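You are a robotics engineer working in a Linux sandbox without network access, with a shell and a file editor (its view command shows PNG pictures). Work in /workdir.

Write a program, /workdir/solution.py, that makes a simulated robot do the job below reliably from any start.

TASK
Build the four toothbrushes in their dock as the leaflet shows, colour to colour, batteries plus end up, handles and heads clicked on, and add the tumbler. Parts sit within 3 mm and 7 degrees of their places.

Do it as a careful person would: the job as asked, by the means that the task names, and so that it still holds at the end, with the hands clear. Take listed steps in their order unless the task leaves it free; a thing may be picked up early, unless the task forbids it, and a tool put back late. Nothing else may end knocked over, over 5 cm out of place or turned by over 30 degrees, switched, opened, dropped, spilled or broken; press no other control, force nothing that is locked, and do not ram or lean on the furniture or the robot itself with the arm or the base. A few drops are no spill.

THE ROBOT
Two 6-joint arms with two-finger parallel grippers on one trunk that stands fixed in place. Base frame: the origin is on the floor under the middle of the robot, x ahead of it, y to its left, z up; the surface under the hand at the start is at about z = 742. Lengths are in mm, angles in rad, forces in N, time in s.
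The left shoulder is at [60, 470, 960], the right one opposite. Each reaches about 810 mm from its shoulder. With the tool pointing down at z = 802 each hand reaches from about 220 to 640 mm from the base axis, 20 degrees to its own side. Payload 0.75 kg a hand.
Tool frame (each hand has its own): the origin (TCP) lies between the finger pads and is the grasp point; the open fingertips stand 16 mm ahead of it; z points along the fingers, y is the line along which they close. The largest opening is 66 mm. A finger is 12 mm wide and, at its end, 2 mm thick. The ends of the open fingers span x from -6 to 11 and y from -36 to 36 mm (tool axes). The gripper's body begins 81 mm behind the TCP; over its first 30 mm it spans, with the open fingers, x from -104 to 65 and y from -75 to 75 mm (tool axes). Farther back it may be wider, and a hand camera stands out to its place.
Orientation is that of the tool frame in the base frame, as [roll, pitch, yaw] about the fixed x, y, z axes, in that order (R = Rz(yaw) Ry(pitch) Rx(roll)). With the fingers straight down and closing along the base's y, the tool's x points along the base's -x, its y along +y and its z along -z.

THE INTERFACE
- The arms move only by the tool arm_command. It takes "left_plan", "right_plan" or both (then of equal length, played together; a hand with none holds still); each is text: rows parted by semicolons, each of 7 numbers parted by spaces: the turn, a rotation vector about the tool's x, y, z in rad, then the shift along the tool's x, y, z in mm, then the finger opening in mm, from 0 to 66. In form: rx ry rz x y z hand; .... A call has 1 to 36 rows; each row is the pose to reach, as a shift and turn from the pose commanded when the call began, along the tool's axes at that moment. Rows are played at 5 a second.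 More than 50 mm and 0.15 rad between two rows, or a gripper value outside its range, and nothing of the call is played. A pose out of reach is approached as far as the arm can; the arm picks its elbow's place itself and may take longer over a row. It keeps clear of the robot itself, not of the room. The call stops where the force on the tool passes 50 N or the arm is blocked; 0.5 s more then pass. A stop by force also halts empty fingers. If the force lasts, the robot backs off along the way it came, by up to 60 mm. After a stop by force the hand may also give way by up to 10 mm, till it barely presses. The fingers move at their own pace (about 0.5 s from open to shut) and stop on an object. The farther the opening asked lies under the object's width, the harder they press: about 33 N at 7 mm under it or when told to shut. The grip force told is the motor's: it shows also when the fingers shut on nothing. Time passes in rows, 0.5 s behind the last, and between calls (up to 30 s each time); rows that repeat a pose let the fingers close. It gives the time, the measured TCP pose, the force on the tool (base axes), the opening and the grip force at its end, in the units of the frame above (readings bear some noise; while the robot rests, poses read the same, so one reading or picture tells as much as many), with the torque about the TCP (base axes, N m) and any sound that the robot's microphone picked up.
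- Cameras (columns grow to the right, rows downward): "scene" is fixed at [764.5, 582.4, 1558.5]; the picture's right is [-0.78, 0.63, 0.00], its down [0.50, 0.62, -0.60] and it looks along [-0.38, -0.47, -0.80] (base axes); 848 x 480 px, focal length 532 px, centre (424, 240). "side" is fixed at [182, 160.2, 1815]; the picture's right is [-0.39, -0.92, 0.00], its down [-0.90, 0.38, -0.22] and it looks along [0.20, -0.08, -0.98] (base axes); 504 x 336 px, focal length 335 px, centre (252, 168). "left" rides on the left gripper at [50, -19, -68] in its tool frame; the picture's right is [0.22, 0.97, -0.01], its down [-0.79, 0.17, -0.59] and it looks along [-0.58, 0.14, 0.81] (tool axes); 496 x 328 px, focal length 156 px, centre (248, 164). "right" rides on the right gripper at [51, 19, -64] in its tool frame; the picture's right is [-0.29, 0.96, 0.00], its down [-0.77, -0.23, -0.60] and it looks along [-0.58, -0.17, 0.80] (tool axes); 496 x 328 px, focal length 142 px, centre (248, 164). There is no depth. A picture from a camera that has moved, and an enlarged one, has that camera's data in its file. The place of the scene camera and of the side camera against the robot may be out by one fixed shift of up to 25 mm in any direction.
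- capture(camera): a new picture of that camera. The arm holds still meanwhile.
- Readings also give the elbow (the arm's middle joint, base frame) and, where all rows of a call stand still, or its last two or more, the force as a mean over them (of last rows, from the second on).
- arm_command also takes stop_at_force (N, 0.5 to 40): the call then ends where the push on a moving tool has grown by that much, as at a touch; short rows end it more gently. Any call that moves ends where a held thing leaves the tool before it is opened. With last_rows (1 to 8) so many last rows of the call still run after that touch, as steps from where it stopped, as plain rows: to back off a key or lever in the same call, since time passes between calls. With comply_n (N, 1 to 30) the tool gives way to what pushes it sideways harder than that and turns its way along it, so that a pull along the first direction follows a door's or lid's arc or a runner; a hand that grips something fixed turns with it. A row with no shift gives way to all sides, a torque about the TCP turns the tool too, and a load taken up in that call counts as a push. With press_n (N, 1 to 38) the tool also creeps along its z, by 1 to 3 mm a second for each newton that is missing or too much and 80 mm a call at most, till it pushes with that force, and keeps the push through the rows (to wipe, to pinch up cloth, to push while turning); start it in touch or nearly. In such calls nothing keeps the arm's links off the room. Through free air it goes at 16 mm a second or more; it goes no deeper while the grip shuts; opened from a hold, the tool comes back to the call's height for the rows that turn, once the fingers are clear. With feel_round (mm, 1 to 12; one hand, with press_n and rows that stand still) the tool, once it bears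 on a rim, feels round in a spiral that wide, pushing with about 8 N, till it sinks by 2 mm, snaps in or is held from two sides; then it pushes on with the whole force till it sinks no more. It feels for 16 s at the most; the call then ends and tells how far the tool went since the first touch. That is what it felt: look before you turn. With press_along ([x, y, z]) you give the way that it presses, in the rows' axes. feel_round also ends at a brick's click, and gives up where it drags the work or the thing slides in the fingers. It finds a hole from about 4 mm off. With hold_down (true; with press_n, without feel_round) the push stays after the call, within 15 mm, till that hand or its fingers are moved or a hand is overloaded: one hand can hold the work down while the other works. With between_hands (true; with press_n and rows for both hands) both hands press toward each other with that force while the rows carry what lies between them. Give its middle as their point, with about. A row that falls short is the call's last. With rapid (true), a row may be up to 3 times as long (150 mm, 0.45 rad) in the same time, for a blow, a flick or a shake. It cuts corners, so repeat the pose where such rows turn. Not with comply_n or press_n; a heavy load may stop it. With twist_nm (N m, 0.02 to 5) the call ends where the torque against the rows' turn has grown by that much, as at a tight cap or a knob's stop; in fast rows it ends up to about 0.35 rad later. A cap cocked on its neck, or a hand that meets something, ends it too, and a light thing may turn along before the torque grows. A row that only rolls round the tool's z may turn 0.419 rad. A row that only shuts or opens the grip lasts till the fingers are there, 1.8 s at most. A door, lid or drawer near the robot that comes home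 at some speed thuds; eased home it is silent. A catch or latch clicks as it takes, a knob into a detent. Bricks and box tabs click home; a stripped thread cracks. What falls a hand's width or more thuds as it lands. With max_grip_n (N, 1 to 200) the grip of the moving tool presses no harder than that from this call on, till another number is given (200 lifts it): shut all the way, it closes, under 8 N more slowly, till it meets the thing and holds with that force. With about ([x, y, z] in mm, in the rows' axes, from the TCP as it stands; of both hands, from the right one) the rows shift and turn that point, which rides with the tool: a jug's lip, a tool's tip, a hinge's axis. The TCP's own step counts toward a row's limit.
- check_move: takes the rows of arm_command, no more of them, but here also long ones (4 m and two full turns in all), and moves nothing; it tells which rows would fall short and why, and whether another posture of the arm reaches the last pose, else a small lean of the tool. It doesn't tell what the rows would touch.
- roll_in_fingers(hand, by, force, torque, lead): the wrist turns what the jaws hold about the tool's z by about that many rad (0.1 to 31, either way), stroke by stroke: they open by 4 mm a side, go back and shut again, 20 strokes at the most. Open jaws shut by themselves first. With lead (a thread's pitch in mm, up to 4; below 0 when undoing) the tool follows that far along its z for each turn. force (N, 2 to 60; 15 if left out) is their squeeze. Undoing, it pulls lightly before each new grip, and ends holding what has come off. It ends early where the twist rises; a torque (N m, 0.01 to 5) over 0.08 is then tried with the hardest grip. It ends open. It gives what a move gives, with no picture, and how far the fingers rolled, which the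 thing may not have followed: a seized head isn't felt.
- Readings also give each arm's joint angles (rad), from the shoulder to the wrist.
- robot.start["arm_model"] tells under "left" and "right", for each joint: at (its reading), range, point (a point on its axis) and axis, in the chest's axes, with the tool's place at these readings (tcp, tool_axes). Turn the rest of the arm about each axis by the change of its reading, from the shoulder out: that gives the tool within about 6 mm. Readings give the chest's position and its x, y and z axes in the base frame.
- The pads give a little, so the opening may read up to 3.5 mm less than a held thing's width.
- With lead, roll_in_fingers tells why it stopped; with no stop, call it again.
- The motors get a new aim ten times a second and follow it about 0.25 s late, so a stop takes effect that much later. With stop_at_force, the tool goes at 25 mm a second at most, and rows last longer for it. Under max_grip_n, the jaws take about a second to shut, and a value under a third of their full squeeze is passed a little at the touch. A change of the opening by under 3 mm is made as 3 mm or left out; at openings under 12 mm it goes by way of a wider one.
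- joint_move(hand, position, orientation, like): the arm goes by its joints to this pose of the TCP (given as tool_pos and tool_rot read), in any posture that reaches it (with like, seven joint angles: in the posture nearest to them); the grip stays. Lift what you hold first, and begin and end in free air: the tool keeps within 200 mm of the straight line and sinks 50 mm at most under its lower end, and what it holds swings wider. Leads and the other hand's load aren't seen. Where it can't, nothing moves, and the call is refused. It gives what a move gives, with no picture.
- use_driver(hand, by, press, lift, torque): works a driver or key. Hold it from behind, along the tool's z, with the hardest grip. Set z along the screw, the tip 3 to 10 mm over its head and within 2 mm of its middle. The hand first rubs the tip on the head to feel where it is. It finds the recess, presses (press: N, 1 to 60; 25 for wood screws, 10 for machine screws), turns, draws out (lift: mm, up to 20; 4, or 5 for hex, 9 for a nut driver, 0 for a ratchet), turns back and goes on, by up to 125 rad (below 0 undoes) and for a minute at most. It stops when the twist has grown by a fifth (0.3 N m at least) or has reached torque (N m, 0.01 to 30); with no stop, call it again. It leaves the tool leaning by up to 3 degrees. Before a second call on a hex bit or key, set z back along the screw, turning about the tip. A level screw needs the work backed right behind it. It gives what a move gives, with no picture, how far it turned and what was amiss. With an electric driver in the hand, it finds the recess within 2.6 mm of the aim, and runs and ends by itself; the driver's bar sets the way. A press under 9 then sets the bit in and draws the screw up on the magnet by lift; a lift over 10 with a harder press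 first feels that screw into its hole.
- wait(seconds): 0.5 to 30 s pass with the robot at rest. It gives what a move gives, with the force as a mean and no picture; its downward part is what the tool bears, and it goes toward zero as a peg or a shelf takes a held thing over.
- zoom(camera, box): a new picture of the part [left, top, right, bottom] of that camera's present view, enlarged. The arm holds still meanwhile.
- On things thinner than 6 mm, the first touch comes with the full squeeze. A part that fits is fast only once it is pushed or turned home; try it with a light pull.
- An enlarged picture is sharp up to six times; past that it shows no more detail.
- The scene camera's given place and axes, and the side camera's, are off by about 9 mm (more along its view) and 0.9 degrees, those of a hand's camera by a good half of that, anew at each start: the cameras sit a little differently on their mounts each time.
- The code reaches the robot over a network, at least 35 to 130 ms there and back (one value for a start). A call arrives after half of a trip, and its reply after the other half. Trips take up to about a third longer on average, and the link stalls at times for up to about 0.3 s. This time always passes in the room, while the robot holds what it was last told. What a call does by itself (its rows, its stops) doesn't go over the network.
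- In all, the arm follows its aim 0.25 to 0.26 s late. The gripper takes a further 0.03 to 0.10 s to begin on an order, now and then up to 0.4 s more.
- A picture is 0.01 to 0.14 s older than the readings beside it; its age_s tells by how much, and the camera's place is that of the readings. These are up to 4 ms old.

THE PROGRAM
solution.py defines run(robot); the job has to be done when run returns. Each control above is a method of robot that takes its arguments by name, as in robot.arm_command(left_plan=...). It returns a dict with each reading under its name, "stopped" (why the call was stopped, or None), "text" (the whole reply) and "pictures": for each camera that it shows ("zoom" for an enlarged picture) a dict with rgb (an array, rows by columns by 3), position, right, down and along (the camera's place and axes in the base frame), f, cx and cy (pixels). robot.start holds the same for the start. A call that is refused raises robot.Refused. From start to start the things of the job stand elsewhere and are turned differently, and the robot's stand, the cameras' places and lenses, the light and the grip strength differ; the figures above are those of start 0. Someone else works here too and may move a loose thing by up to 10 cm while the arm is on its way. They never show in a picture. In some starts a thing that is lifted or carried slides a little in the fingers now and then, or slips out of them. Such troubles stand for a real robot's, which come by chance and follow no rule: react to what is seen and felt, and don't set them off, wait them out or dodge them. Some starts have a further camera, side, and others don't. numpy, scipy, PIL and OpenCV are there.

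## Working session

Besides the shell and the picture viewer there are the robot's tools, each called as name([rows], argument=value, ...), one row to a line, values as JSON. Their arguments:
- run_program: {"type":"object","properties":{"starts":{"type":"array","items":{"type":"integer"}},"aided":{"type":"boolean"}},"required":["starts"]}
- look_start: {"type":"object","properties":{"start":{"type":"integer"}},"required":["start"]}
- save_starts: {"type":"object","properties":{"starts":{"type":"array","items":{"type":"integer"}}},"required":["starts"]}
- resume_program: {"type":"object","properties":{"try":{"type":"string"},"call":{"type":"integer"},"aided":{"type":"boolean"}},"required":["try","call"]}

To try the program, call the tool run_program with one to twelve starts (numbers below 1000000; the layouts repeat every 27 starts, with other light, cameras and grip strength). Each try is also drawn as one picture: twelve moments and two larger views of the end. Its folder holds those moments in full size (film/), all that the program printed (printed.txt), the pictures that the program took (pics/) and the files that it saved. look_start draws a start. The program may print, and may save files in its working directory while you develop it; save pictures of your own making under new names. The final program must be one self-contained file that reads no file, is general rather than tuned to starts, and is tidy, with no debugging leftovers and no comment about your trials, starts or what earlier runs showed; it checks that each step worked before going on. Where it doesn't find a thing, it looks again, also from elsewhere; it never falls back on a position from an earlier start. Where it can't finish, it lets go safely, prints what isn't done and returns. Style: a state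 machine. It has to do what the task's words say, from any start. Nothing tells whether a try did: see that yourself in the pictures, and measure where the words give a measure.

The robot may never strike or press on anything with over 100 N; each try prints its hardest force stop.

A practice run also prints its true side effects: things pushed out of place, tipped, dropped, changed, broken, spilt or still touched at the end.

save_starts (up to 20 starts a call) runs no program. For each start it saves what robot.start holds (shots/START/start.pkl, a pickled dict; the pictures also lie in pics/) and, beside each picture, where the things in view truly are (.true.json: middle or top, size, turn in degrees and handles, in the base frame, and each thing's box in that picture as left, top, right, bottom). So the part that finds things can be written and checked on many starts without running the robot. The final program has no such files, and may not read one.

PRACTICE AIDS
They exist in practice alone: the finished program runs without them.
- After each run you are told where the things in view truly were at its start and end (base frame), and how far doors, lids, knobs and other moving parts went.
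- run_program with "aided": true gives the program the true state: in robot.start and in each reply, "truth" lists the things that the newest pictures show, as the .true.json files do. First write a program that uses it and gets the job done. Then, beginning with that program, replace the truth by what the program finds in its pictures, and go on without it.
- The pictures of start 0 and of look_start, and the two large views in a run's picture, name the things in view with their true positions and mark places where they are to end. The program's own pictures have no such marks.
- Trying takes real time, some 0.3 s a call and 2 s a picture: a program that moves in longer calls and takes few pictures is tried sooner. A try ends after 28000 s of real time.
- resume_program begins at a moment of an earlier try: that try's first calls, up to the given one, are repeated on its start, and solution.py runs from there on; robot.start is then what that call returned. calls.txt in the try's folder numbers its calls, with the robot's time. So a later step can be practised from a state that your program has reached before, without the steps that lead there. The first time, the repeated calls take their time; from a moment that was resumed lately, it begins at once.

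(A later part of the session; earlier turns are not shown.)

```bash
cd /workdir && cat src/g_plan.py src/h_skill.py
```

```text
from f_find import *  # DEV


# ----------------------------------------------------------------------------
# Choosing a hand, a grip and, where no grip suits both ends, a stop on the way
# ----------------------------------------------------------------------------

# A family of grips: the height on the part down to which the fingertips go, how far they reach
# past its axis, its width there, how much wider the fingers open, a cost, the angles between
# the fingers and its axis, and the range of |sin| of the angle between its y and the tool's.
Family = namedtuple("Family", "lowest past width play cost tilts sines", defaults=[(0.0, 1.0)])
STEEP = (0, 12, 24, 36, 48, 56, 64, -15, -30, -48, -58)
SQUARE = (45, 60, 75, 90, 105, 120, 132, 140, -40, -48, -60, -75, -90, -112)
FLAT = (45, 52, 60, 68, 76)
GRIPS = {
    "barrel": [Family(22.5, 9.0, 26.7, 13, 0.0, STEEP), Family(20.0, 5.0, 26.7, 8, 2.0, STEEP + SQUARE)],
    "battery": [Family(38.5, 7.0, 14.4, 13, 0.0, STEEP), Family(34.0, 4.5, 14.4, 9, 2.0, STEEP + SQUARE)],
    "handle": [Family(36.0, 8.0, 26.5, 13, 0.0, (0, 15, 30, -20) + FLAT + SQUARE[3:]),
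               Family(36.0, 4.5, 26.5, 7, 1.5, FLAT + SQUARE[3:]),
               Family(16.0, 6.0, 27.0, 9, 2.0, SQUARE), Family(56.0, 6.0, 25.0, 9, 2.0, SQUARE),
               Family(84.0, 5.0, 6.1, 9, 4.0, (75, 90, 108, -70, -90, -112))],
    "head": [Family(58.5, 8.0, 15.4, 13, 0.0, STEEP, (0.0, 0.14)),
             Family(8.0, 5.0, 14.0, 16, 6.0, STEEP + SQUARE[2:], (0.7, 1.0)),
             Family(36.0, 5.0, 8.0, 22, 4.0, (60, 68, 76, 90, -60, -90))],
    "tumbler": [Family(56.0, 12.0, 53.5, 13, 0.0, STEEP), Family(40.0, 8.0, 51.0, 13, 2.0, STEEP + SQUARE)],
}
SPINS = np.arange(24) * np.pi / 12
STOP_COST = 4.0

Grip = namedtuple("Grip", "pose width opening rise")  # the pose is the part's, in the tool's frame
Leg = namedtuple("Leg", "arm grip stop")  # one carry; without a stop it ends in the dock


def grips_of(part, family):
    tilt = np.radians(family.tilts)
    height = family.lowest * part.scale + family.past * np.abs(np.cos(tilt)) + 5 * np.abs(np.sin(tilt))
    R = axis_rot(1, np.pi + tilt)
    poses = pose(R, (PAD_MIDDLE, 0, FINGER[0][0] - family.past) - height[:, None] * R[:, :, 2])
    width = family.width * part.scale
    rise = max(part.depth + 28, part.bulk[-1, 2:].sum() - family.lowest * part.scale + 20)
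    return [Grip(T, width, min(width + family.play, 66.0), rise) for T in poses]


def reach_costs(room, arm, part, T, grips, spins):
    """What it costs to come down on a part at T, for each grip and each spin about its axis."""
    tools = T @ pose(axis_rot(2, spins)) @ inverse(np.array([grip.pose for grip in grips]))[:, None]
    tools, (_, _, opening, rise) = tools.reshape(-1, 4, 4), grips[0]
    costs = np.full(len(tools), np.inf)
    usable = np.flatnonzero((np.abs(tools[:, 2, 1]) < 0.8) & (tools[:, 2, 2] < -0.2))
    q = np.array([arm.joints_for(raised(tools[usable], share * rise)) for share in (0, 0.25, 0.55, 1)])
    cost = awkwardness(arm, q).max(0) + 4 * np.abs(tools[usable, 2, 1])
    fine = np.isfinite(cost) & (np.abs(q[-1] - q[0]).max(1) < 0.8)
    usable, q, cost = usable[fine], q[:, fine], cost[fine]
    if len(usable):
        but = [part]
        if np.linalg.norm(T[:3, 3] - (room.dock.T @ part.home)[:3, 3]) < 12:
            but += [room.dock] + [other for other in room.parts if other.in_dock and other.seat == part.seat]
            if part.kind in CLICKING:
                cost += 3 * (off_platform(arm, q[0] + HARDEST_PUSH * arm.give(q[0]), opening) < 0)
        free = room.clearance(arm, q.reshape(-1, 6), opening, but, working=True).reshape(4, -1).min(0)
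        costs[usable] = cost + np.where(free > 1, 14 / (np.clip(free, 1, 25) + 1), np.inf)
    return costs.reshape(len(grips), -1)


def spins_at(T):
    """Spins to try; for a lying part, one of them has the fingers close level."""
    return SPINS + (math.atan2(T[2, 1], T[2, 0]) if T[2, 2] < 0.9 else 0.0)


def grip_costs(room, part, T, spins):
    """The cost of holding a part at T, by arm, grip and spin."""
    tables = []
    for family in GRIPS[part.kind]:
        grips, sines = grips_of(part, family), np.abs(np.sin(spins))
        own = family.cost + 0.4 * (np.radians(family.tilts) - (0.9 if part.kind == "handle" else 0.3)) ** 2
        own = np.where((sines >= family.sines[0]) & (sines <= family.sines[1]), own[:, None] / 2, np.inf)
        tables.append([reach_costs(room, arm, part, T, grips, spins) + own for arm in room.arms])
    return np.concatenate(tables, axis=1)


def stops_for(room, part, lying):
    """Poses on bare table in which the part could be set down, to be taken anew."""
    free = CELL * ndimage.distance_transform_edt(ndimage.binary_closing(room.bare, np.ones((3, 3))))
    within = (CELLS[..., 0] > 270) & (CELLS[..., 0] < 600) & (np.abs(CELLS[..., 1]) < 450)
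    spots = np.c_[CELLS[within], np.full(within.sum(), room.table)]
    free = np.minimum(free[within] + 5, room.to_things(spots, part))
    headings = SPINS[::3] if lying or part.kind == "head" else (0.0,)
    stops = []
    while free.max() > (60 if lying else 25 + part.bulk[:, 3].max()) and len(stops) < 8 + 6 * len(headings):
        spot = spots[np.argmax(np.minimum(free, 75) - np.abs(spots[:, 1]) / 25)]
        free[np.linalg.norm(spots - spot, axis=1) < 90] = 0
        stops += [shifted(part.resting(lying, heading, 0.0), spot) for heading in headings]
    return stops


def any_spin(part, costs):
    """All parts but the heads are round and may end with any spin."""
    return costs if part.kind == "head" else np.broadcast_to(costs.min(-1, keepdims=True), costs.shape)


def plan_leg(room, part):
    """The first carry on the cheapest way of a part to its place; grips that failed cost more."""
    grips = [grip for family in GRIPS[part.kind] for grip in grips_of(part, family)]
    spins = spins_at(part.T)
    taking = grip_costs(room, part, part.T, spins)
    turns = (part.T @ pose(axis_rot(2, spins)) @ inverse(np.array([grip.pose for grip in grips]))[:, None])[..., :3, :3]
    for failed in part.failed_turns:
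        taking += 3 * np.exp(2 * ((turns * failed).sum((-2, -1)) - 3))
    seating = any_spin(part, grip_costs(room, part, room.dock.T @ part.home, spins))
    stops, onward = [], seating[None]
    if (taking + seating).min() > 2 * STOP_COST and not part.in_dock:
        stops = stops_for(room, part, False)
        if part.T[2, 2] < 0.9 and part.kind != "head":
            stops += stops_for(room, part, True)
    if stops:
        at_stops = np.array([grip_costs(room, part, T, SPINS if part.kind != "head" else spins) for T in stops])
        for _ in range(3):
            from_stops = (at_stops + onward.min(0)).min((1, 2, 3), keepdims=True)
            onward = np.concatenate([seating[None], any_spin(part, at_stops) + from_stops + STOP_COST])
    total = taking + onward
    if not np.isfinite(total.min()):
        raise Setback(f"no hand can bring the {part} to its place")
    end, side, k, spin = np.unravel_index(total.argmin(), total.shape)
    trace("plan", part, "end", end and ("up" if stops[end - 1][2, 2] > 0.9 else "lying"), "side", side, "grip", [(i, t) for i, f in enumerate(GRIPS[part.kind]) for t in f.tilts][k], "lateral", turns[k, spin, 2, 1], "cost", total.min(), taking[side, k, spin], "direct", (taking + seating).min())  # DEV
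    grip = grips[k]._replace(pose=grips[k].pose @ pose(axis_rot(2, -spins[spin])))
    return Leg(room.arms[side], grip, ([None] + stops)[end])


def plan_set_aside(room, leg):
    """The carry of a held part to the easiest stop."""
    arm, part = leg.arm, leg.arm.held
    stops = stops_for(room, part, False) + stops_for(room, part, True)
    costs = [reach_costs(room, arm, part, T, [leg.grip._replace(pose=arm.grip)],
                         SPINS[:1] if part.kind == "head" else SPINS).min() + room.random.random() for T in stops]
    if not np.isfinite(min(costs, default=np.inf)):
        raise Setback(f"there is no room to set the {part} down")
    return leg._replace(stop=stops[np.argmin(costs)])
from g_plan import *  # DEV


# ----------------------------------------------------------------------------
# Handling: taking, carrying, setting down, putting in and pushing home
# ----------------------------------------------------------------------------

# Where a part is tried, in mm from where its place was seen.
TRIES = [(0.0, 0.0, 0.0)] * 2 + [(1.7 * math.cos(k * np.pi / 3), 1.7 * math.sin(k * np.pi / 3), 0.0)
                                 for k in (0, 3, 1, 4, 2, 5)]


def settle(arm, goal, point, tolerance):
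    """Glide to a pose, and again, until a point of the tool is close enough to where it belongs."""
    for attempt in range(5):
        arm.glide(goal)
        miss = apply(arm.tool, point) - apply(goal, point)
        if np.linalg.norm(miss * (1, 1, 0.4)) < tolerance:
            break
    trace("  settle", attempt, miss)  # DEV


def fit_in_hand(room, arm, seen_before=True):
    """See how the held part sits in the fingers, and whether it has slid."""
    part, tool = arm.held, arm.tool
    if arm.gap < EMPTY:
        raise Setback(f"the {part} has slipped out")
    view, others = arm.look(part.spheres(tool @ arm.grip)[:, :3], part.bulk[:, 3].max() + 12), room.others(part)
    pads = pose(p=(PAD_MIDDLE, 0, 8))

    def fit(slide=0.0, swing=0.0, freedom=1.0):
        grip = shifted(pads @ pose(axis_rot(1, swing)) @ inverse(pads) @ arm.grip, -slide * tool[2, :3] * (1, 0, 1))
        prior = spread((3, 1, 3), (2, 5, 2), grip[:3, :3].T, apply(inverse(grip), pads[:3, 3]))
        return Fit([view], part.model, tool @ grip, prior / freedom ** 2, others, 5 * freedom)

    best = fit(freedom=0.01 if seen_before else 1.0)
    rivals = [fit()] if best.share > 0.7 else [
        fit(slide, swing) for slide in (0, 4, 9, -4) for swing in (0, -0.15, 0.15, -0.3, 0.3, -0.5, 0.5)]
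    rival = max(rivals, key=lambda fit: fit.share * (fit.count > 20))
    trace("  inhand", best.share, best.count, rival.share, twist_between(tool @ arm.grip, rival.T) * [1, 1, 1, 57, 57, 57], "gap", arm.gap)  # DEV
    if rival.share > best.share + (0.05 if best.share > 0.7 else 0.1):
        best = rival
    if best.share < 0.4:
        raise Setback(f"the {part} does not sit in the fingers as it should")
    arm.grip = inverse(tool) @ best.T


def grasp(room, part, leg):
    """Come over a part, make sure that it is still there, and shut the fingers on it."""
    arm, grip = leg.arm, leg.grip
    room.engage(arm)
    arm.set_fingers(grip.opening)
    room.travel(arm, arm.joints_for(raised(part.T @ inverse(grip.pose), grip.rise)))
    sure, T = look_closely(room, arm, part, part.T, known=True)
    if sure is not None:
        moved, part.T = np.linalg.norm(apply(T, part.mark) - apply(part.T, part.mark)), T
        if sure < 0.45 or moved > 10:
            raise Setback(f"the {part} is no longer where it was")
    goal = part.T @ inverse(grip.pose)
    part.failed_turns.append(goal[:3, :3])
    arm.glide(raised(goal, grip.rise - 12))
    settle(arm, goal, (PAD_MIDDLE, 0, 8), 1.2)
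    arm.set_fingers(0, 15 if part.kind == "tumbler" else 200)
    trace("  shut", arm.gap, grip.width)  # DEV
    if not max(grip.width - 5, EMPTY) < arm.gap < grip.width + 2.5:
        raise Setback(f"the fingers did not close on the {part}")
    part.failed_turns.pop()
    arm.held, arm.grip, part.T = part, grip.pose, None


def carry(room, leg, goal):
    """Bring the held part over a pose; returns that pose with the spin that suits the arm best."""
    arm, part = leg.arm, leg.arm.held
    spins = np.zeros(1) if part.kind == "head" else np.r_[spins_at(goal), spins_at(goal) + np.pi / 24]
    costs = reach_costs(room, arm, part, goal, [leg.grip._replace(pose=arm.grip), leg.grip], spins)
    shift, turn = gap_between(arm.grip, leg.grip.pose)
    costs = np.minimum(costs[0], costs[1] + (10 if shift < 5 and turn < 0.07 else np.inf))
    trace("  carry", costs.min())  # DEV
    if not np.isfinite(costs.min()):
        raise Setback(f"the {part} cannot be brought there as it is held")
    goal = goal @ pose(axis_rot(2, spins[costs.argmin()]))
    room.travel(arm, arm.joints_for(raised(goal @ inverse(arm.grip), leg.grip.rise)))
    return goal


def let_go(room, leg):
    arm, part = leg.arm, leg.arm.held
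    part.T, arm.held = arm.tool @ arm.grip, None
    arm.set_fingers(leg.grip.opening)
    arm.glide(raised(arm.tool, leg.grip.rise), 10)


def set_down(room, leg):
    """Lower the held part until the table bears it, and let go."""
    arm = leg.arm
    goal = carry(room, leg, leg.stop)
    arm.glide(shifted(goal @ inverse(arm.grip), 20 * UP))
    fit_in_hand(room, arm)
    arm.glide(shifted(goal @ inverse(arm.grip), 6 * UP))
    for depth in (2.5, 4.5, 6.5):
        arm.glide(shifted(goal @ inverse(arm.grip), -depth * UP), 3, free=False)
        trace("  lower", depth, height_over(arm, goal), arm.force)  # DEV
        if height_over(arm, goal) > 1.0 - depth:
            break
    let_go(room, leg)


def height_over(arm, goal):
    return (arm.tool @ arm.grip)[2, 3] - goal[2, 3]


def see_place(room, arm, part):
    """Where the held part belongs, as this hand sees the dock and the part that takes it."""
    home = room.dock.T @ part.home
    view = arm.look(apply(home, [(0, 0, part.depth), (0, 0, 20 - part.home[2, 3])]), 45)
    model, others = room.assembly()
    fit = Fit([view], model, room.dock.T, spread((2, 2, 1), 0.4, about=part.home[:3, 3]), others, 6)
    place = apply(fit.T, part.home[:3, 3])
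    trace("  dock", fit.share, fit.count, place - home[:3, 3])  # DEV
    if fit.edges and fit.share < 0.5:
        raise Setback("the dock does not look as it did")
    for host in room.parts:
        if host.seat == part.seat and host.kind == HOSTS.get(part.kind):
            mouth = apply(inverse(host.home) @ part.home, (0, 0, part.depth))
            fit = Fit([view], host.model, fit.T @ inverse(room.dock.T) @ host.T,
                      spread((1, 1, 0.3), 0.6), room.others(host), 3)
            trace("  host", fit.share, fit.count, apply(fit.T, mouth)[:2] - place[:2])  # DEV
            if fit.share > 0.5:
                place[:2] = apply(fit.T, mouth)[:2]
    return place


def put_in(room, leg):
    """Line the held part up with its place, feel it in and lower it as far as it goes."""
    arm, part = leg.arm, leg.arm.held
    goal = carry(room, leg, room.dock.T @ part.home)

    def above(height, offset=0.0):
        return shifted(goal @ inverse(arm.grip), offset + height * UP)

    fit_in_hand(room, arm)
    for attempt, offset in enumerate(TRIES):
        if attempt < 3:
            arm.glide(above(part.depth + (19 if part.kind == "handle" and not attempt else 11)))
            fit_in_hand(room, arm)
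            goal[:3, 3] = see_place(room, arm, part)
        settle(arm, above(part.depth + 3.5, offset), arm.grip[:3, 3], 0.9)
        arm.glide(above(part.depth - 6, offset), 3, free=False)
        trace("  enter", attempt, (arm.tool @ arm.grip)[:3, 3] - goal[:3, 3] - part.depth * UP, arm.force)  # DEV
        if height_over(arm, goal) < part.depth - 3.3:
            part.in_dock = True
            arm.glide(above(CLICKING.get(part.kind, 0.0) - 1.5, offset), 6, free=False)
            trace("  down", (arm.tool @ arm.grip)[:3, 3] - goal[:3, 3], arm.force)  # DEV
            return goal
    raise Setback(f"the {part} does not go in")


def push_home(arm, goal):
    """Push the held part straight down, harder step by step, until it clicks or is home."""
    part, light_touch, give = arm.held, arm.aim, arm.give(arm.q)
    clicking = part.kind in CLICKING
    with suppress(Setback):
        for force in np.arange(4, HARDEST_PUSH + 1 if clicking else 17, 4):
            if arm.clicks or arm.force[2] > HARDEST_PUSH + 2 or height_over(arm, goal) < (-5 if clicking else 1.5):
                break
            arm.play(np.linspace(arm.aim, light_touch + force * give, 4)[1:])
            trace("  push", force, (arm.tool @ arm.grip)[:3, 3] - goal[:3, 3], arm.force, arm.clicks)  # DEV
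        if arm.aim is not light_touch:
            arm.play(np.linspace(arm.aim, light_touch, 7)[1:])
    arm.get_in_step()
    part.clicked |= arm.clicks > 0
```

```bash
cd /workdir && cat src/i_job.py dev/hooks.py dev/logger.py dev/build.py dev/ed.py dev/summ.py
```

```text
from h_skill import *  # DEV


# ----------------------------------------------------------------------------
# The job, as a state machine: each state does one step and returns the next
# ----------------------------------------------------------------------------

MOST_SETBACKS = 7  # with one part, or while getting ready


class Job:
    def __init__(self, robot):
        self.robot = robot
        self.room = Room([Arm(robot, side) for side in ("left", "right")])
        self.part = None  # the part being worked on
        self.leg = None  # the carry under way
        self.last_seen = np.array([300.0, 500.0, 0.0])  # where a search begins
        self.failed = None  # the state that had the last setback
        self.early_setbacks = 0
        self.tries_in_hand = 0
        self.reviews = 0

    def run(self):
        state = self.find_dock
        while state:
            trace("STATE", state.__name__, self.part)  # DEV
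            try:
                state = state()
            except Setback as setback:
                print(f"Setback: {setback}")
                trace("SETBACK", setback)  # DEV
                self.failed, state = state, self.recover

    def find_dock(self):
        room = self.room
        for camera in ("left", "right", "scene", "side"):
            picture = self.robot.start["pictures"].get(camera)
            if picture and not room.dock:
                room.dock = spot_dock(View(picture, balance=white_balance(picture)), room.table)
        for y in (-60, 60, -250, 250):
            target = np.array([400, y, room.table])
            if not room.dock and room.view_from(room.nearest_arm(target), target, (300, 380), (55, 85)):
                room.dock = spot_dock(room.nearest_arm(target).look(), room.table)
        if not room.dock:
            raise Setback("the dock is not to be seen")
        return self.calibrate

    def calibrate(self):
        calibration = Calibration(self.room)
        if not all(calibration.measure(arm) for arm in self.room.arms):
            self.room.dock = None
            raise Setback("the dock could not be measured")
        self.room.parts = self.room.dock.parts()
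        return self.look_around

    def look_around(self):
        find_leaflet(self.room)
        survey(self.room, self.last_seen)
        note_state(self)  # DEV
        return self.choose

    def choose(self):
        """The next part: step by step as in the leaflet, each on top of finished ones."""
        parts = self.room.parts
        ready = [part for k, part in enumerate(parts) if not part.done and part.setbacks < MOST_SETBACKS
                 and all(other.done for other in parts[:k] if other.seat == part.seat)]
        if not ready:
            return self.review
        self.part = min((part for part in ready if part.kind == ready[0].kind), key=lambda part: part.setbacks // 2)
        self.leg = None
        return self.verify if self.part.in_dock else self.search if self.part.T is None else self.locate

    def search(self):
        survey(self.room, self.last_seen, self.part)
        if self.part.T is None:
            self.part.setbacks += MOST_SETBACKS // 2
            raise Setback(f"the {self.part} is not to be found")
        return self.locate

    def locate(self):
        """Look at the part and its neighbours from close by."""
        room, part = self.room, self.part
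        self.last_seen = part.middle()
        arm = room.nearest_arm(self.last_seen)
        sure, misses = None, 0
        for _ in room.views_around(arm, self.last_seen, (140, 220), (36, 58), [part]):
            sure, T = look_closely(room, arm, part, part.T)
            if (sure or 0.0) > SURE:
                break
            if sure is not None and sure < 0.25:
                misses += 1
                if misses > 1:
                    break
        if (sure or 0.0) <= SURE:
            part.T = None
            raise Setback(f"the {part} is not seen where it was")
        part.T = T
        check_neighbours(room, arm, part)
        return self.take

    def take(self):
        room, part = self.room, self.part
        self.leg = leg = plan_leg(room, part)
        grasp(room, part, leg)
        self.tries_in_hand = leg.arm.clicks = 0
        leg.arm.glide(raised(leg.arm.tool, leg.grip.rise), 10, free=False)
        fit_in_hand(room, leg.arm, seen_before=False)
        return self.seat if leg.stop is None else self.stop_over

    def stop_over(self):
        set_down(self.room, self.leg)
        self.part.setbacks += 0.5
        return self.locate if self.part.setbacks < MOST_SETBACKS and not self.tries_in_hand else self.choose

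    def set_aside(self):
        """Put a part that could not be placed back on the table, and doubt what it goes on."""
        self.leg = plan_set_aside(self.room, self.leg)
        for host in self.room.parts:
            if host.seat == self.part.seat and host.kind == HOSTS.get(self.part.kind):
                host.done = False
        return self.stop_over

    def seat(self):
        if self.tries_in_hand:
            find_dock_again(self.room, self.leg.arm)
        push_home(self.leg.arm, put_in(self.room, self.leg))
        let_go(self.room, self.leg)
        return self.verify

    def adjust(self):
        """Take a part that is in its place but not home, turn it right and push it on."""
        room, part = self.room, self.part
        self.leg = leg = plan_leg(room, part)
        home = room.dock.T @ part.home
        goal = pose((home if part.kind == "head" else part.T)[:3, :3], [*part.T[:2, 3], home[2, 3]])
        grasp(room, part, leg)
        leg.arm.clicks = 0
        leg.arm.glide(shifted(goal @ inverse(leg.arm.grip), -1.5 * UP), 3, free=False)
        push_home(leg.arm, goal)
        let_go(room, leg)
        return self.verify

    def verify(self):
        """See from up to three sides whether the part sits as it should."""
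        room, part = self.room, self.part
        self.last_seen = part.middle()
        arm = self.leg.arm if self.leg else room.nearest_arm(self.last_seen)
        there = False
        for _ in room.views_around(arm, self.last_seen, (150, 240), (30, 52), [part, room.dock]):
            offset = offset_from_home(room, arm, part)
            there |= offset is not None
            if offset is not None and part.sits(offset):
                part.done = True
                return self.choose
        if not there:
            part.T, part.in_dock, part.clicked = None, False, False
            raise Setback(f"the {part} is not in its place")
        part.setbacks += 1
        return self.adjust if part.setbacks < MOST_SETBACKS else self.choose

    def review(self):
        """With all in place, look once more at whatever is on top."""
        self.reviews += 1
        if self.reviews > 1:
            return self.finish
        for part in self.room.parts:
            if part.done and part.kind in ("head", "tumbler"):
                part.done, part.setbacks = False, min(part.setbacks, MOST_SETBACKS - 2)
        return self.choose

    def recover(self):
        """Get the hand clear, see what it still holds, and go on from there."""
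        part, leg = self.part, self.leg
        if not part:
            self.early_setbacks += 1
            return (self.finish if self.early_setbacks >= MOST_SETBACKS
                    else self.failed if self.room.dock else self.find_dock)
        part.setbacks += 1
        arm = self.room.working
        if arm.held and (arm.gap < EMPTY or part.in_dock):
            T = arm.tool @ arm.grip
            self.last_seen, arm.held = T[:3, 3], None
            part.in_dock = np.linalg.norm((T - self.room.dock.T @ part.home)[:2, 3]) < 6
            part.T = self.room.dock.T @ part.home if part.in_dock else None
        with suppress(Setback):
            if leg and not arm.held:
                arm.set_fingers(leg.grip.opening)
            self.room.back_off(arm)
        if not arm.held:
            return self.choose
        self.tries_in_hand += 1
        if self.tries_in_hand > MOST_SETBACKS:
            return self.finish
        return self.seat if leg.stop is None and self.tries_in_hand < 2 else self.set_aside

    def finish(self):
        """Leave the hands empty and clear, and tell what is not done."""
        for arm in self.room.arms:
            if arm.held:
                with suppress(Setback):
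                    load = arm.held.spheres(arm.tool @ arm.grip)
                    arm.glide(shifted(arm.tool, (self.room.table - min(load[:, 2] - load[:, 3])) * UP), 5, False)
                with suppress(Setback):
                    let_go(self.room, self.leg)
            for _ in range(3):
                with suppress(Setback):
                    self.room.back_off(arm)
                    self.room.park(arm)
        undone = [str(part) for part in self.room.parts if not part.done] if self.room.parts else ["everything"]
        print("Not done: " + ", ".join(undone) if undone else "All four toothbrushes and the tumbler are in the dock.")


def run(robot):
    Job(robot).run()

np.set_printoptions(precision=2,suppress=True,linewidth=220,legacy='1.25')
_T=open('trace.txt','w'); _R=[None]
def trace(*a):
    r=_R[0]; print('[%d]'%r.n,*[('%.2f'%x if isinstance(x,float) else x) for x in a],file=_T); _T.flush()
_look=Arm.look
def _look2(self,*a,**k):
    v=_look(self,*a,**k); self.robot.note('view',T=v.T,tool=self.tool,gap=self.gap,balance=self.balance,side=self.side,n=self.robot.n); v.n=self.robot.n; return v
Arm.look=_look2
_run=globals().get('run')
def run(robot):
    robot=Logged(robot); _R[0]=robot; t=time.process_time()
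    try: (globals().get('main') or _run)(robot)
    except Exception: traceback.print_exc(); trace(traceback.format_exc())
    trace('cpu',time.process_time()-t); robot.save()

def note_state(job,maps=True):
    room=job.room; a=room.arms
    _R[0].note('state',x=np.concatenate([np.r_[m.offsets,twist_between(np.eye(4),m.base),twist_between(np.eye(4),m.tip)] for m in a]),dock=(room.dock.colours,room.dock.scale,room.dock.T),leaflet=room.leaflet,parts=[(p.kind,p.colour,p.T,p.seat) for p in room.parts],flags=[(p.in_dock,p.done,p.clicked) for p in room.parts],mounts=[m.mount for m in a],finds=list(room.finds),maps=maps and (room.bare.copy(),room.clutter.copy(),room.to_clutter.astype('f2')),n=_R[0].n,arms=[(m.q,m.gap,m.held and room.parts.index(m.held),m.grip) for m in a],leg=job.leg and (a.index(job.leg.arm),tuple(job.leg.grip),job.leg.stop),part=job.part and room.parts.index(job.part))
def true_offset(room,part):
    L=[t for n,k,x in _R[0].log[::-1][:5] for t in x.get('truth',[])]; D=[t for t in L if 'dock' in t['name']]
    P=[t for t in L if t['name'].endswith(part.kind) and (part.colour>3 or COLOUR_NAMES[part.colour] in t['name'])]
    if not D or not P: return ''
    T=pose(axis_rot(2,np.radians(D[0]['yaw'])),[*D[0]['centre'][:2],D[0]['foot_top_z'][0]])@part.home
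    return min([np.r_[apply(inverse(T),[*t['centre'][:2],t['foot_top_z'][0]]),t['tilt'],t['yaw']-D[0]['yaw']].round(1) for t in P],key=lambda o:abs(o[:2]).sum())
def _noting(name):
    f=getattr(Job,name)
    def g(self):
        if self.room.parts: note_state(self)
        return f(self)
    g.__name__=name; setattr(Job,name,g)
for _n in ('take','seat','verify','recover','search','stop_over','adjust','locate','finish'): _noting(_n)
_J=[None]; _init=Job.__init__
def _init2(self,robot): _J[0]=self; _init(self,robot)
Job.__init__=_init2
def _probing(name):
    f=globals()[name]
    def g(room,arm,*a,**k):
        if room.parts and not room.searching:
            note_state(_J[0],False); _R[0].note('probe',fn=name,side=room.arms.index(arm),a=[('part',room.parts.index(x)) if isinstance(x,Part) else x for x in a],k=k,n=_R[0].n)
        return f(room,arm,*a,**k)
    globals()[name]=g
for _n in ('look_closely','fit_in_hand','see_place','see_dock'): _probing(_n)

import pickle, time, os, traceback
class Logged:
    def __init__(self, robot):
        self._r=robot; self.start=robot.start; self.Refused=robot.Refused; self.log=[('start',{},self._strip(robot.start,0))]; self.n=0
    def _strip(self,r,n):
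        d={a:b for a,b in r.items() if a!='pictures'}
        d['pictures']={}
        for c,p in r.get('pictures',{}).items():
            d['pictures'][c]={a:b for a,b in p.items() if a!='rgb'}
        return d
    def __getattr__(self,name):
        def f(**k):
            try: r=getattr(self._r,name)(**k)
            except self.Refused as e:
                print('REFUSED',name,str(k)[:200],e); raise
            self.n+=1
            self.log.append((name,k,self._strip(r,self.n)))
            return r
        return f
    def note(self,name,**k): self.log.append(('note:'+name,k,{}))
    def save(self): pickle.dump(self.log,open('log.pkl','wb'))
"""build.py [extra files...]: dev build (keeps trace lines, adds logger). build.py final: clean build."""
import sys,glob,re
final=sys.argv[1:]==['final']
out=''
for f in sorted(glob.glob('/workdir/src/*.py')):
    for l in open(f):
        if l.rstrip().endswith('# DEV') and (final or l.startswith('from ')): continue
        out+=l
if not final:
    out+=open('/workdir/dev/logger.py').read()+open('/workdir/dev/hooks.py').read()
    for f in sys.argv[1:]: out+=open('/workdir/dev/'+f).read()
open('/workdir/solution.py','w').write(out)
compile(out,'solution.py','exec')
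def sub(path,old,new,n=1):
    path='/workdir/src/'+path; s=open(path).read(); assert s.count(old)>=1,(path,old); assert n==0 or s.count(old)==1,('many',old); open(path,'w').write(s.replace(old,new))
def cut(path,a,b,new):
    path='/workdir/src/'+path; s=open(path).read(); i=s.index(a); j=s.index(b,i) if b else len(s); open(path,'w').write(s[:i]+new+s[j:])
"""summ.py run [kind]: one line per seat"""
import sys,glob,re
kind=sys.argv[2] if len(sys.argv)>2 else ''
for d in sorted(glob.glob('/workdir/runs/%s*'%sys.argv[1]),key=lambda s:int(s.split('start')[1])):
    line=None; print(d.split('/')[-1]); plan=''
    for l in open(d+'/trace.txt'):
        l=re.sub(r'\s+',' ',l.strip()); n=l.split(' ')[0]; t=l[len(n)+1:]
        nums=lambda s:[float(x) for x in re.findall(r'-?\d+\.?\d*',s)]
        if t.startswith('plan'): m=re.search(r'end (\S+) side (\d) grip (\(.*?\))',t); plan='%s %s'%('LR'[int(m[2])],m[3].replace(' ',''))
        if t.startswith('STATE seat'):
            if line and kind in line: print(line)
            line=' %s %s %s'%(n,t[11:],plan)
        elif line is None: continue
        elif t.startswith('settle'): st=nums(t)
        elif t.startswith('enter'): v=nums(t); line+=' | s%d(%.1f %.1f) e(%.1f %.1f %.1f F%.0f)'%(*st[:3],*v[1:4],v[6])
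        elif t.startswith('down'): v=nums(t); line+=' d(%.1f %.1f %.1f F%.0f)'%(*v[:3],v[5]); last=None
        elif t.startswith('push'): v=nums(t); line=re.sub(r' p\d+\(.*\)$','',line)+' p%d(%.1f %.1f %.1f F%.0f c%d)'%(v[0],*v[1:4],v[6],v[7])
        elif t.startswith('offset'): v=nums(t); line+=' o(%.1f %.1f %.1f)'%tuple(v[:3])
        elif t.startswith(('STATE locate','STATE review','STATE search')):
            if kind in line: print(line)
            line=None
```

```bash
cd /workdir && sed -n 282,310p src/e_room.py && sed -n 1,118p src/f_find.py
```

```text
            aside = np.sqrt(np.maximum((offset ** 2).sum(1) - before ** 2, 0)) - spheres[:, 3]
            cost += np.clip((20 - aside) / 8, 0, 3).max(1, where=before > 5, initial=0)
        usable = np.flatnonzero(np.isfinite(cost))[:250]
        if len(usable):
            usable = usable[self.clearance(arm, q[usable], arm.gap) > 22]
        return q[usable], cost[usable]

    def view_from(self, arm, target, *ranges, **options):
        """Go to the nearest good viewpoint; tells whether there was one."""
        self.engage(arm)
        q, cost = self.viewpoints(arm, np.asarray(target, float), *ranges, **options)
        if len(q):
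            self.travel(arm, q[np.argmin(cost + 0.4 * np.linalg.norm(q - arm.q, axis=1))])
        return len(q) > 0

    def views_around(self, arm, target, distance, elevation, but):
        """Go to up to three viewpoints on different sides of a point, one after the other."""
        bearing = (-np.pi, np.pi)
        for _ in range(3):
            if (self.view_from(arm, target, distance, elevation, bearing, but)
                    or self.view_from(arm, target, (distance[0], 360), (25, 75), but=but)):
                yield
                sight = target - apply(arm.tool, arm.mount[:3, 3])
                bearing = math.atan2(sight[1], sight[0]) + np.array([0.8, 2 * np.pi - 0.8])

    def nearest_arm(self, point):
        return min(self.arms, key=lambda arm: np.linalg.norm(arm.kin.shoulder - point))
from e_room import *  # DEV


# ----------------------------------------------------------------------------
# Finding things: the dock, the arms' errors, the leaflet and the loose parts
# ----------------------------------------------------------------------------

TILE = 160.0  # the table is searched in squares of this size
SURE = 0.62
WOOD = 0.52  # wood looks at most this orange
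TURNS = np.arange(8) * np.pi / 4


def patches(view, distance, materials):
    """Patches of colour in a view as (strength, material, pixel), the strongest first."""
    size = max(3.5 * view.f / distance, 1.0)
    tints = np.array([cv2.GaussianBlur(affinity(view.rgb, m), (0, 0), size / 3) for m in range(YELLOW + 1)])
    found = []
    for material in materials:
        if material == BLACK:
            amount = -0.5 * colour_features(view.rgb)[2] - 0.5 * tints[:YELLOW].max(0)
        else:
            amount = np.maximum(tints[material], 0) * (tints[material] >= tints[:YELLOW].max(0))
        amount = np.where(view.free > 0, amount, np.median(amount[view.free > 0]))
        width = size * (3 if material == TEAL else 1)
        around = cv2.blur(amount, (int(20 * width) | 1,) * 2)
        smooth = cv2.GaussianBlur(amount, (0, 0), width)
        peaks = smooth == ndimage.maximum_filter(smooth, int(6 * width) | 1)
        peaks &= smooth > around + {ORANGE: 0.13, BLACK: 0.2}.get(material, 0.05)
        if material == ORANGE:
            peaks &= amount > WOOD
        for v, u in np.argwhere(peaks & (view.free > 0)):
            first = np.maximum((v - int(8 * width), u - int(8 * width)), 0)
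            window = smooth[first[0]:v + int(8 * width), first[1]:u + int(8 * width)]
            regions = ndimage.label(window > 0.7 * smooth[v, u] + 0.3 * around[v, u])[0]
            middle = first + np.argwhere(regions == regions[v - first[0], u - first[1]]).mean(0)
            found.append((float(smooth[v, u] - around[v, u]), material, middle[::-1]))
    return sorted(found, key=lambda patch: -patch[0])


def spot_dock(view, table):
    """The dock, from four patches of different colours in an even row; None if there is none."""
    found = patches(view, (view.eye[2] - table) * 1.1, range(4))
    if len(found) < 4:
        return None
    colours = np.array([material for _, material, _ in found])
    points = view.at_height([pixel for _, _, pixel in found], table + 28)
    rows = []
    for i, j in np.argwhere(colours[:, None] < colours):
        length = np.linalg.norm(points[j] - points[i])
        if 120 < length < 205 and max(points[i, 0], points[j, 0]) < 720:
            inner = [c for c in range(4) if c not in colours[[i, j]]]
            for order in (inner, inner[::-1]):
                miss = max(np.linalg.norm(points[colours == c] - points[i] - (points[j] - points[i]) * k / 3,
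                                          axis=1).min(initial=FAR) for k, c in zip((1, 2), order))
                rows.append((miss, i, j, (colours[i], *order, colours[j])))
    best, best_share = None, 0.62
    for miss, i, j, order in sorted(row for row in rows if row[0] < 30)[:6]:
        for first, last, way in ((i, j, 1), (j, i, -1)):
            along = unit(points[last] - points[first])
            middle = (points[first] + points[last]) / 2 + 32 * along - 28 * UP
            dock = Dock(order[::way], 0.97, pose(axis_rot(2, math.atan2(along[1], along[0])), middle))
            for _ in range(2):
                fit = Fit([view], dock.model, dock.T, spread(0.1 * view.depth(middle), 5), search=20)
                dock.T = fit.T
            if fit.share > best_share and fit.count > 60:
                ratio = (view.eye[2] - table) / (view.eye[2] - fit.T[2, 3])
                best, best_share = Dock(dock.colours, dock.scale * ratio, pose(
                    axis_rot(2, heading_of(fit.T)), view.eye + ratio * (fit.T[:3, 3] - view.eye))), fit.share
    return best


class Calibration:
    """Works out both arms' errors, the dock's pose and its size from views of the dock."""

    ARM_SPREAD = np.array([0.03] * 3 + [0.06] * 3 + [8, 8, 8, 0.008, 0.008, 0.001] + [1] * 3 + [0.007] * 3)
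    SPREAD = np.r_[ARM_SPREAD, ARM_SPREAD, 60, 60, 30, 0.3, 0.2]

    def __init__(self, room):
        self.room, self.first = room, room.dock
        self.sightings = {arm: [] for arm in room.arms}
        self.x = np.zeros(len(self.SPREAD))

    def sight(self, arm):
        """Look at the dock from where the hand is; tells whether it was seen well."""
        dock, rough = self.room.dock, len(self.sightings[arm]) < 3
        view = arm.look(dock.corners(), 45 if rough else 15)
        eye = apply(inverse(dock.T), view.eye)
        fit = Fit([view], dock.model, dock.T, spread(20, 5, about=eye), search=50 if rough else 20)
        for _ in range(2):
            fit = Fit([view], dock.model, fit.T, spread(20, 5, about=eye))
        if fit.share < 0.66 or fit.count < 120:
            return False
        noise = 4 * np.linalg.inv(fit.information) + np.linalg.inv(spread(0.4, 0.1, about=eye))
        self.sightings[arm].append((arm.q, inverse(view.T) @ fit.T, dock.scale,
                                    np.linalg.cholesky(np.linalg.inv(noise)).T))
        self.x = least_squares(self.misses, self.x, loss="soft_l1", f_scale=2.0, max_nfev=8).x
        self.room.dock = Dock(dock.colours, *self.assume(self.x))
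        self.room.table = self.room.dock.T[2, 3]
        return True

    def assume(self, x):
        values = x * self.SPREAD
        for arm, errors in zip(self.room.arms, values[:36].reshape(2, 18)):
            arm.set_errors(errors)
        return (self.first.scale * math.exp(values[40]),
                shifted(self.first.T, values[36:39]) @ pose(axis_rot(2, values[39])))

    def misses(self, x):
        scale, T = self.assume(x)
        misses = [x]
        for arm, sightings in self.sightings.items():
            if sightings:
                q, seen, assumed, weight = (np.array(column) for column in zip(*sightings))
                seen[:, :3, 3] *= scale / assumed[:, None]
                miss = twist_between(seen, inverse(arm.tool_at(q) @ arm.mount) @ T)
                misses.append((weight @ miss[..., None]).ravel())
        return np.concatenate(misses)
```

```bash
cd /workdir/dev && python summ.py 014 head | cut -c1-330; cat state.py | head -50
```

```text
014_start0
 [591] blue head R (0,0) | s0(-0.2 -0.6) e(0.8 0.4 -3.2 F5) | s2(0.3 0.5) e(1.0 1.1 -3.9 F8) d(1.6 1.7 7.3 F11) p20(0.5 0.1 0.5 F25 c1) o(-0.7 0.3 -0.5)
 [631] purple head R (0,12) | s0(0.2 -0.3) e(1.3 1.5 -4.6 F8) d(1.4 2.9 5.9 F11) p20(-2.0 -0.7 -0.5 F18 c1) o(-1.0 0.3 -0.9)
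 [664] green head R (0,24) | s1(0.1 -0.1) e(0.3 0.3 -3.1 F2) | s4(-0.3 0.3) e(0.7 1.7 -3.2 F5) | s3(-0.1 0.6) e(4.2 4.9 1.8 F11) | s1(-0.1 -0.1) e(-0.7 1.4 -3.4 F6) d(0.3 2.6 8.2 F7) p20(-1.0 -0.6 -0.1 F23 c1) o(-0.8 0.5 -0.7)
 [717] orange head R (0,36) | s1(-0.0 0.8) e(0.7 1.1 -4.7 F4) d(1.6 3.4 7.9 F7) p24(-2.3 -1.0 -2.3 F25 c1) o(-0.9 0.3 -0.4)
014_start1
 [525] blue head R (0,12) | s0(0.2 0.4) e(2.0 2.2 -1.9 F6) | s1(0.4 -0.7) e(1.8 1.5 -1.9 F7) | s0(0.6 0.2) e(6.0 4.7 3.4 F15) | s0(0.4 -0.1) e(0.4 1.3 -2.2 F7) | s0(0.5 0.2) e(3.0 3.5 -2.8 F8) | s1(0.7 -0.1) e(-0.4 -0.3 -5.0 F4) d(0.8 1.1 8.4 F9) p12(-0.8 -1.0 1.7 F14 c1) o(0.2 1.1 0.8)
 [575] purple head R (0,0) | s2(0.5 0.4) e(0.9 0.6 -3.6 F7) d(1.3 1.3 6.8 F10) p16(-0.4 -0.9 0.4 F19 c1) o(-0.4 0.3 0.4)
 [609] green head R (0,12) | s2(-0.1 -0.1) e(1.0 0.6 -5.8 F6) d(1.2 2.5 6.8 F10) p8(-0.6 0.4 1.2 F10 c1) o(-0.5 0.6 -0.4)
 [640] orange head R (0,24) | s3(-0.6 0.2) e(0.4 1.6 -4.0 F6) d(1.6 2.4 6.7 F8) p16(-1.6 0.6 -0.6 F20 c1) o(-0.1 0.6 0.3)
014_start2
 [482] blue head L (0,12) | s2(0.2 0.6) e(1.1 -0.6 -2.6 F7) | s1(-0.5 -0.2) e(-0.1 -1.1 -3.2 F7) | s4(0.8 0.8) e(4.0 -4.2 1.1 F16) | s0(-0.5 -0.1) e(-0.8 -0.9 -3.5 F8) d(0.2 -1.7 6.1 F12) p28(-1.3 1.4 -0.1 F31 c1) o(0.2 1.1 -0.5)
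 [540] purple head L (0,24) | s0(-0.8 0.4) e(0.3 -0.3 -3.9 F8) d(1.0 -1.0 7.3 F8) p28(0.2 1.2 0.1 F30 c1) o(0.8 1.2 -0.7)
 [577] green head L (0,12) | s4(-0.1 0.1) e(0.8 -0.8 -2.9 F5) | s0(0.5 -0.0) e(1.4 -0.6 -2.2 F3) | s1(0.2 0.3) e(3.3 -1.6 1.1 F6) | s4(0.4 -0.4) e(-0.2 -1.1 -2.6 F2) | s3(0.2 -0.3) e(1.2 0.9 -2.7 F3) | s0(-0.0 0.3) e(0.2 -3.2 -4.3 F11) d(0.8 -2.8 6.0 F13) p28(-0.1 -0.1 0.0 F30 c1) o(0.5 1.1 -0.8)
 [734] orange head L (0,24) | s0(0.7 0.3) e(2.5 -1.1 -2.5 F7) | s4(0.2 0.8) e(1.2 -0.9 -3.0 F6) | s2(-0.7 0.2) e(3.1 0.5 -2.7 F5) | s0(-0.2 -0.7) e(1.1 -1.9 1.3 F11) | s1(0.5 -0.0) e(5.2 1.2 1.5 F10) | s4(-0.1 0.4) e(0.4 -0.3 -2.9 F6) | s4(1.3 -0.9) e(0.9 -0.9 -2.6 F6) | s0(-0.3 -0.0) e(5.0 -3.5 1.3 F10)
 [777] orange head L (0,24) | s0(0.3 0.1) e(2.2 -1.3 -3.2 F7) | s1(0.7 0.3) e(0.8 -0.4 -2.3 F5) | s3(-0.0 0.1) e(3.5 0.6 -2.7 F6) | s1(-0.0 -0.6) e(-1.1 -0.7 -2.8 F6) | s1(-0.4 0.6) e(2.2 -0.1 -2.7 F5) | s0(0.3 0.1) e(2.6 -2.7 1.2 F9) | s0(-0.0 0.1) e(1.0 2.1 -2.7 F6) | s2(-0.1 -0.1) e(4.3 -4.9 1.2 F12) o(-0.3 -0.2 0.5)
 [843] orange head L (0,24) | s2(-0.4 0.3) e(1.5 -2.0 -3.5 F6) d(4.0 -2.2 10.3 F10) p28(-1.3 2.2 -0.8 F30 c1) o(-0.1 0.5 -0.5)
014_start3
 [541] blue head R (0,24) | s4(-0.5 -0.6) e(0.8 0.2 -3.8 F1) d(1.1 2.8 12.1 F5) p20(-3.4 -3.2 -0.6 F11 c1) o(0.4 0.4 0.3)
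 [598] purple head R (0,48) | s2(0.5 0.0) e(-0.4 -0.0 -5.4 F4) d(0.1 2.3 9.2 F7) p12(-1.9 0.4 -1.0 F14 c1) o(-0.5 0.1 -1.9)
 [631] green head L (0,36) | s0(-0.4 -0.2) e(0.7 -1.7 -4.8 F6) d(2.5 -2.2 7.1 F6) p16(-1.7 -0.6 -1.3 F15 c1) o(0.2 0.5 0.1)
 [686] orange head L (0,24) | s3(-0.0 0.2) e(-0.9 -0.7 -5.5 F3) d(4.1 -1.2 8.8 F12) p24(-6.0 1.4 -12.5 F9 c0)
014_start4
 [500] blue head R (0,0) | s2(-0.3 0.1) e(1.2 0.8 -3.6 F10) d(1.5 2.8 8.4 F10) p24(0.1 0.5 1.3 F26 c1) o(1.0 0.6 -0.8)
 [537] purple head R (0,0) | s1(0.1 -0.6) e(-0.1 -0.1 -4.8 F5) d(0.7 1.2 7.2 F8) p28(-1.7 -0.9 -1.7 F26 c1) o(0.8 0.6 -0.7)
 [573] green head R (0,12) | s4(-0.4 0.0) e(0.3 1.8 -4.3 F4) d(1.3 2.3 7.9 F10) p20(-0.7 -1.3 0.7 F21 c1) o(0.6 0.4 -0.2)
 [611] orange head R (0,24) | s0(-0.6 0.3) e(0.1 0.8 -3.5 F3) d(0.5 3.0 7.3 F9) p24(-1.4 -1.3 -1.1 F27 c1) o(0.9 0.2 1.3)
014_start5
 [508] blue head R (0,0) | s2(0.3 -0.1) e(0.2 -0.3 -5.2 F5) d(0.7 0.8 6.3 F8) p8(0.3 -0.1 0.5 F11 c1) o(-0.1 0.8 -0.6)
 [540] purple head R (0,12) | s2(-0.5 0.1) e(1.2 -0.6 -6.0 F5) d(0.3 0.8 6.3 F6) p8(-0.2 -0.5 -0.2 F12 c1) o(-0.4 1.1 -1.1)
 [572] green head R (0,24) | s4(-0.9 0.5) e(0.3 0.5 -5.9 F4) d(0.2 0.8 5.3 F6) p8(-1.9 -0.5 -1.7 F11 c1) o(-1.0 1.5 -2.4)
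 [605] orange head R (0,-30) | s3(0.8 -0.3) e(0.6 1.4 -7.0 F4) d(0.3 2.0 6.4 F5) p8(0.5 -1.2 -1.0 F7 c1) o(0.1 0.3 -1.3)
014_start6
 [553] blue head R (0,36) | s2(0.2 -0.4) e(-1.3 -0.5 -4.9 F4) d(0.3 4.0 11.8 F8) p24(-1.1 -0.5 -0.9 F28 c1) o(-0.4 0.8 1.0)
 [590] purple head R (0,24) | s0(0.5 -0.0) e(0.1 0.2 -4.2 F3) d(0.0 2.7 6.4 F6) p24(-0.6 -1.1 -0.6 F26 c1) o(-0.2 -0.1 0.6)
 [627] green head R (0,12) | s0(0.1 0.3) e(-0.1 0.8 -3.9 F4) d(1.0 3.1 8.0 F8) p28(0.9 -0.3 -0.2 F31 c1) o(0.1 0.2 0.1)
 [661] orange head R (0,0) | s3(0.1 -0.3) e(-0.8 1.3 -4.2 F6) d(1.1 1.5 7.7 F8) p24(0.2 -0.6 -1.0 F26 c1) o(0.2 -0.2 -0.2)
014_start7
 [541] blue head R (0,24) | s1(0.3 -0.1) e(1.5 0.5 -4.2 F4) d(1.7 1.9 6.8 F7) p16(0.0 -1.0 -0.7 F18 c1) o(-0.0 0.0 -0.1)
 [575] purple head R (0,12) | s4(-0.1 0.2) e(1.2 0.6 -6.3 F6) d(1.8 1.0 4.8 F10) p16(-0.8 -1.7 -1.6 F17 c1) o(-0.2 -0.8 -0.1)
 [611] green head R (0,12) | s0(0.7 0.1) e(0.8 0.8 -5.5 F4) d(1.9 1.8 6.8 F7) p20(-1.4 -1.9 -2.0 F20 c1) o(0.4 -0.1 -0.8)
 [643] orange head R (0,0) | s0(-0.6 -0.2) e(0.3 0.7 -4.9 F7) d(1.2 1.5 6.8 F8) p16(-0.8 -1.3 -0.2 F17 c1) o(0.6 -0.7 -0.9)
from common import *
import g_plan,f_find
from g_plan import *
class Fake:
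    def __init__(s,S): s.start=dict(S,pictures={c:withrgb(p) for c,p in S['pictures'].items()})
def restore(run):
    log=load(run); r=Fake(log[0][2]); st=[k for n,k,_ in log if n=='note:state'][0]
    arms=[Arm(r,s) for s in ('left','right')]; room=Room(arms)
    for a,e in zip(arms,st['x'][:36].reshape(2,18)): a.set_errors(e); a.q=PARKED.copy()
    room.dock=Dock(*st['dock']); room.table=room.dock.T[2,3]; room.leaflet=st['leaflet']; room.searching=False; room.bare,room.clutter,room.to_clutter=st['maps']
    for k,c,T,seat in st['parts']: p=Part(k,c,room.dock.scale,seat); p.T=T; room.parts.append(p)
    room.finds+=[p.middle()[:2] for p in room.parts if p.T is not None]; room.to_clutter=room.to_clutter.astype(float)
    return log,room
def views(log):
    out={}
    for i,(n,k,r) in enumerate(log):
        if n=='note:view':
            p=list(log[i-1][2]['pictures'].values())[0]; out[k['n']]=(p,k)
    return out
def mkview(p,k):
    v=View(withrgb(p),k['T'],k['balance'])
    for sign in (-1,1):
        for first in (0,1): v.hide(apply(k['tool'],finger_corners(k['gap'],sign,FINGER[first:2+2*first])),1.5+v.f/120)
    v.n=k['n']; return v
def bgr(v): return np.clip(v.rgb[:,:,::-1],0,255).astype('u1').copy()

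def draw_room(room,title=''):
    im=np.full(room.bare.shape+(3,),150,'u1'); im[room.bare]=235; im[room.clutter]=(150,150,255); im[room.to_clutter==0]=(0,0,200)
    im=cv2.resize(im[::-1,::-1],None,fx=3,fy=3,interpolation=cv2.INTER_NEAREST)
    px=lambda p:(int((684-p[1])*3/8),int((804-p[0])*3/8)); C=[(0,128,255),(0,160,0),(200,0,160),(255,100,0),(160,160,0),0,0,(0,0,0)]
    cv2.polylines(im,[np.array([px(c) for c in room.dock.corners()[[0,2,6,4]]])],True,(0,0,0))
    for p in room.parts:
        if p.T is not None:
            for s in p.spheres(p.T): cv2.circle(im,px(s),int(s[3]*3/8),C[p.colour],-1)
    if room.leaflet: T,lo,hi=room.leaflet; cv2.line(im,px(apply(T,[lo[0],0,0])),px(apply(T,[hi[0],0,0])),(255,0,0),2)
    cv2.putText(im,title,(5,15),0,.5,(0,0,0)); return im

_cache={}
def at(run,n):
    """room as of the last state note at or before call n, and the view n"""
    if run not in _cache:
        log=load(run); r=Fake(log[0][2]); _cache[run]=log,[Arm(r,s) for s in ('left','right')],views(log)
    log,arms,V=_cache[run]
    st=[k for m,k,_ in log if m=='note:state' and k['n']<n] or [k for m,k,_ in log if m=='note:state'][:1]; st=st[-1]
    room=Room(arms)
    for a,e in zip(arms,st['x'][:36].reshape(2,18)): a.set_errors(e)
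    room.dock=Dock(*st['dock']); room.table=room.dock.T[2,3]; room.leaflet=st['leaflet']; room.searching=False; room.finds=st.get('finds',room.finds)
    room.bare,room.clutter,room.to_clutter=([k['maps'] for m,k,_ in log if m=='note:state' and k['maps'] and k['n']<=st['n']] or [(room.bare,room.clutter,room.to_clutter)])[-1]; room.to_clutter=room.to_clutter.astype(float)
    for (k,c,T,seat),fl in zip(st['parts'],st['flags']):
        p=Part(k,c,room.dock.scale,seat); p.T=T; p.in_dock,p.done,p.clicked=fl; room.parts.append(p)
```

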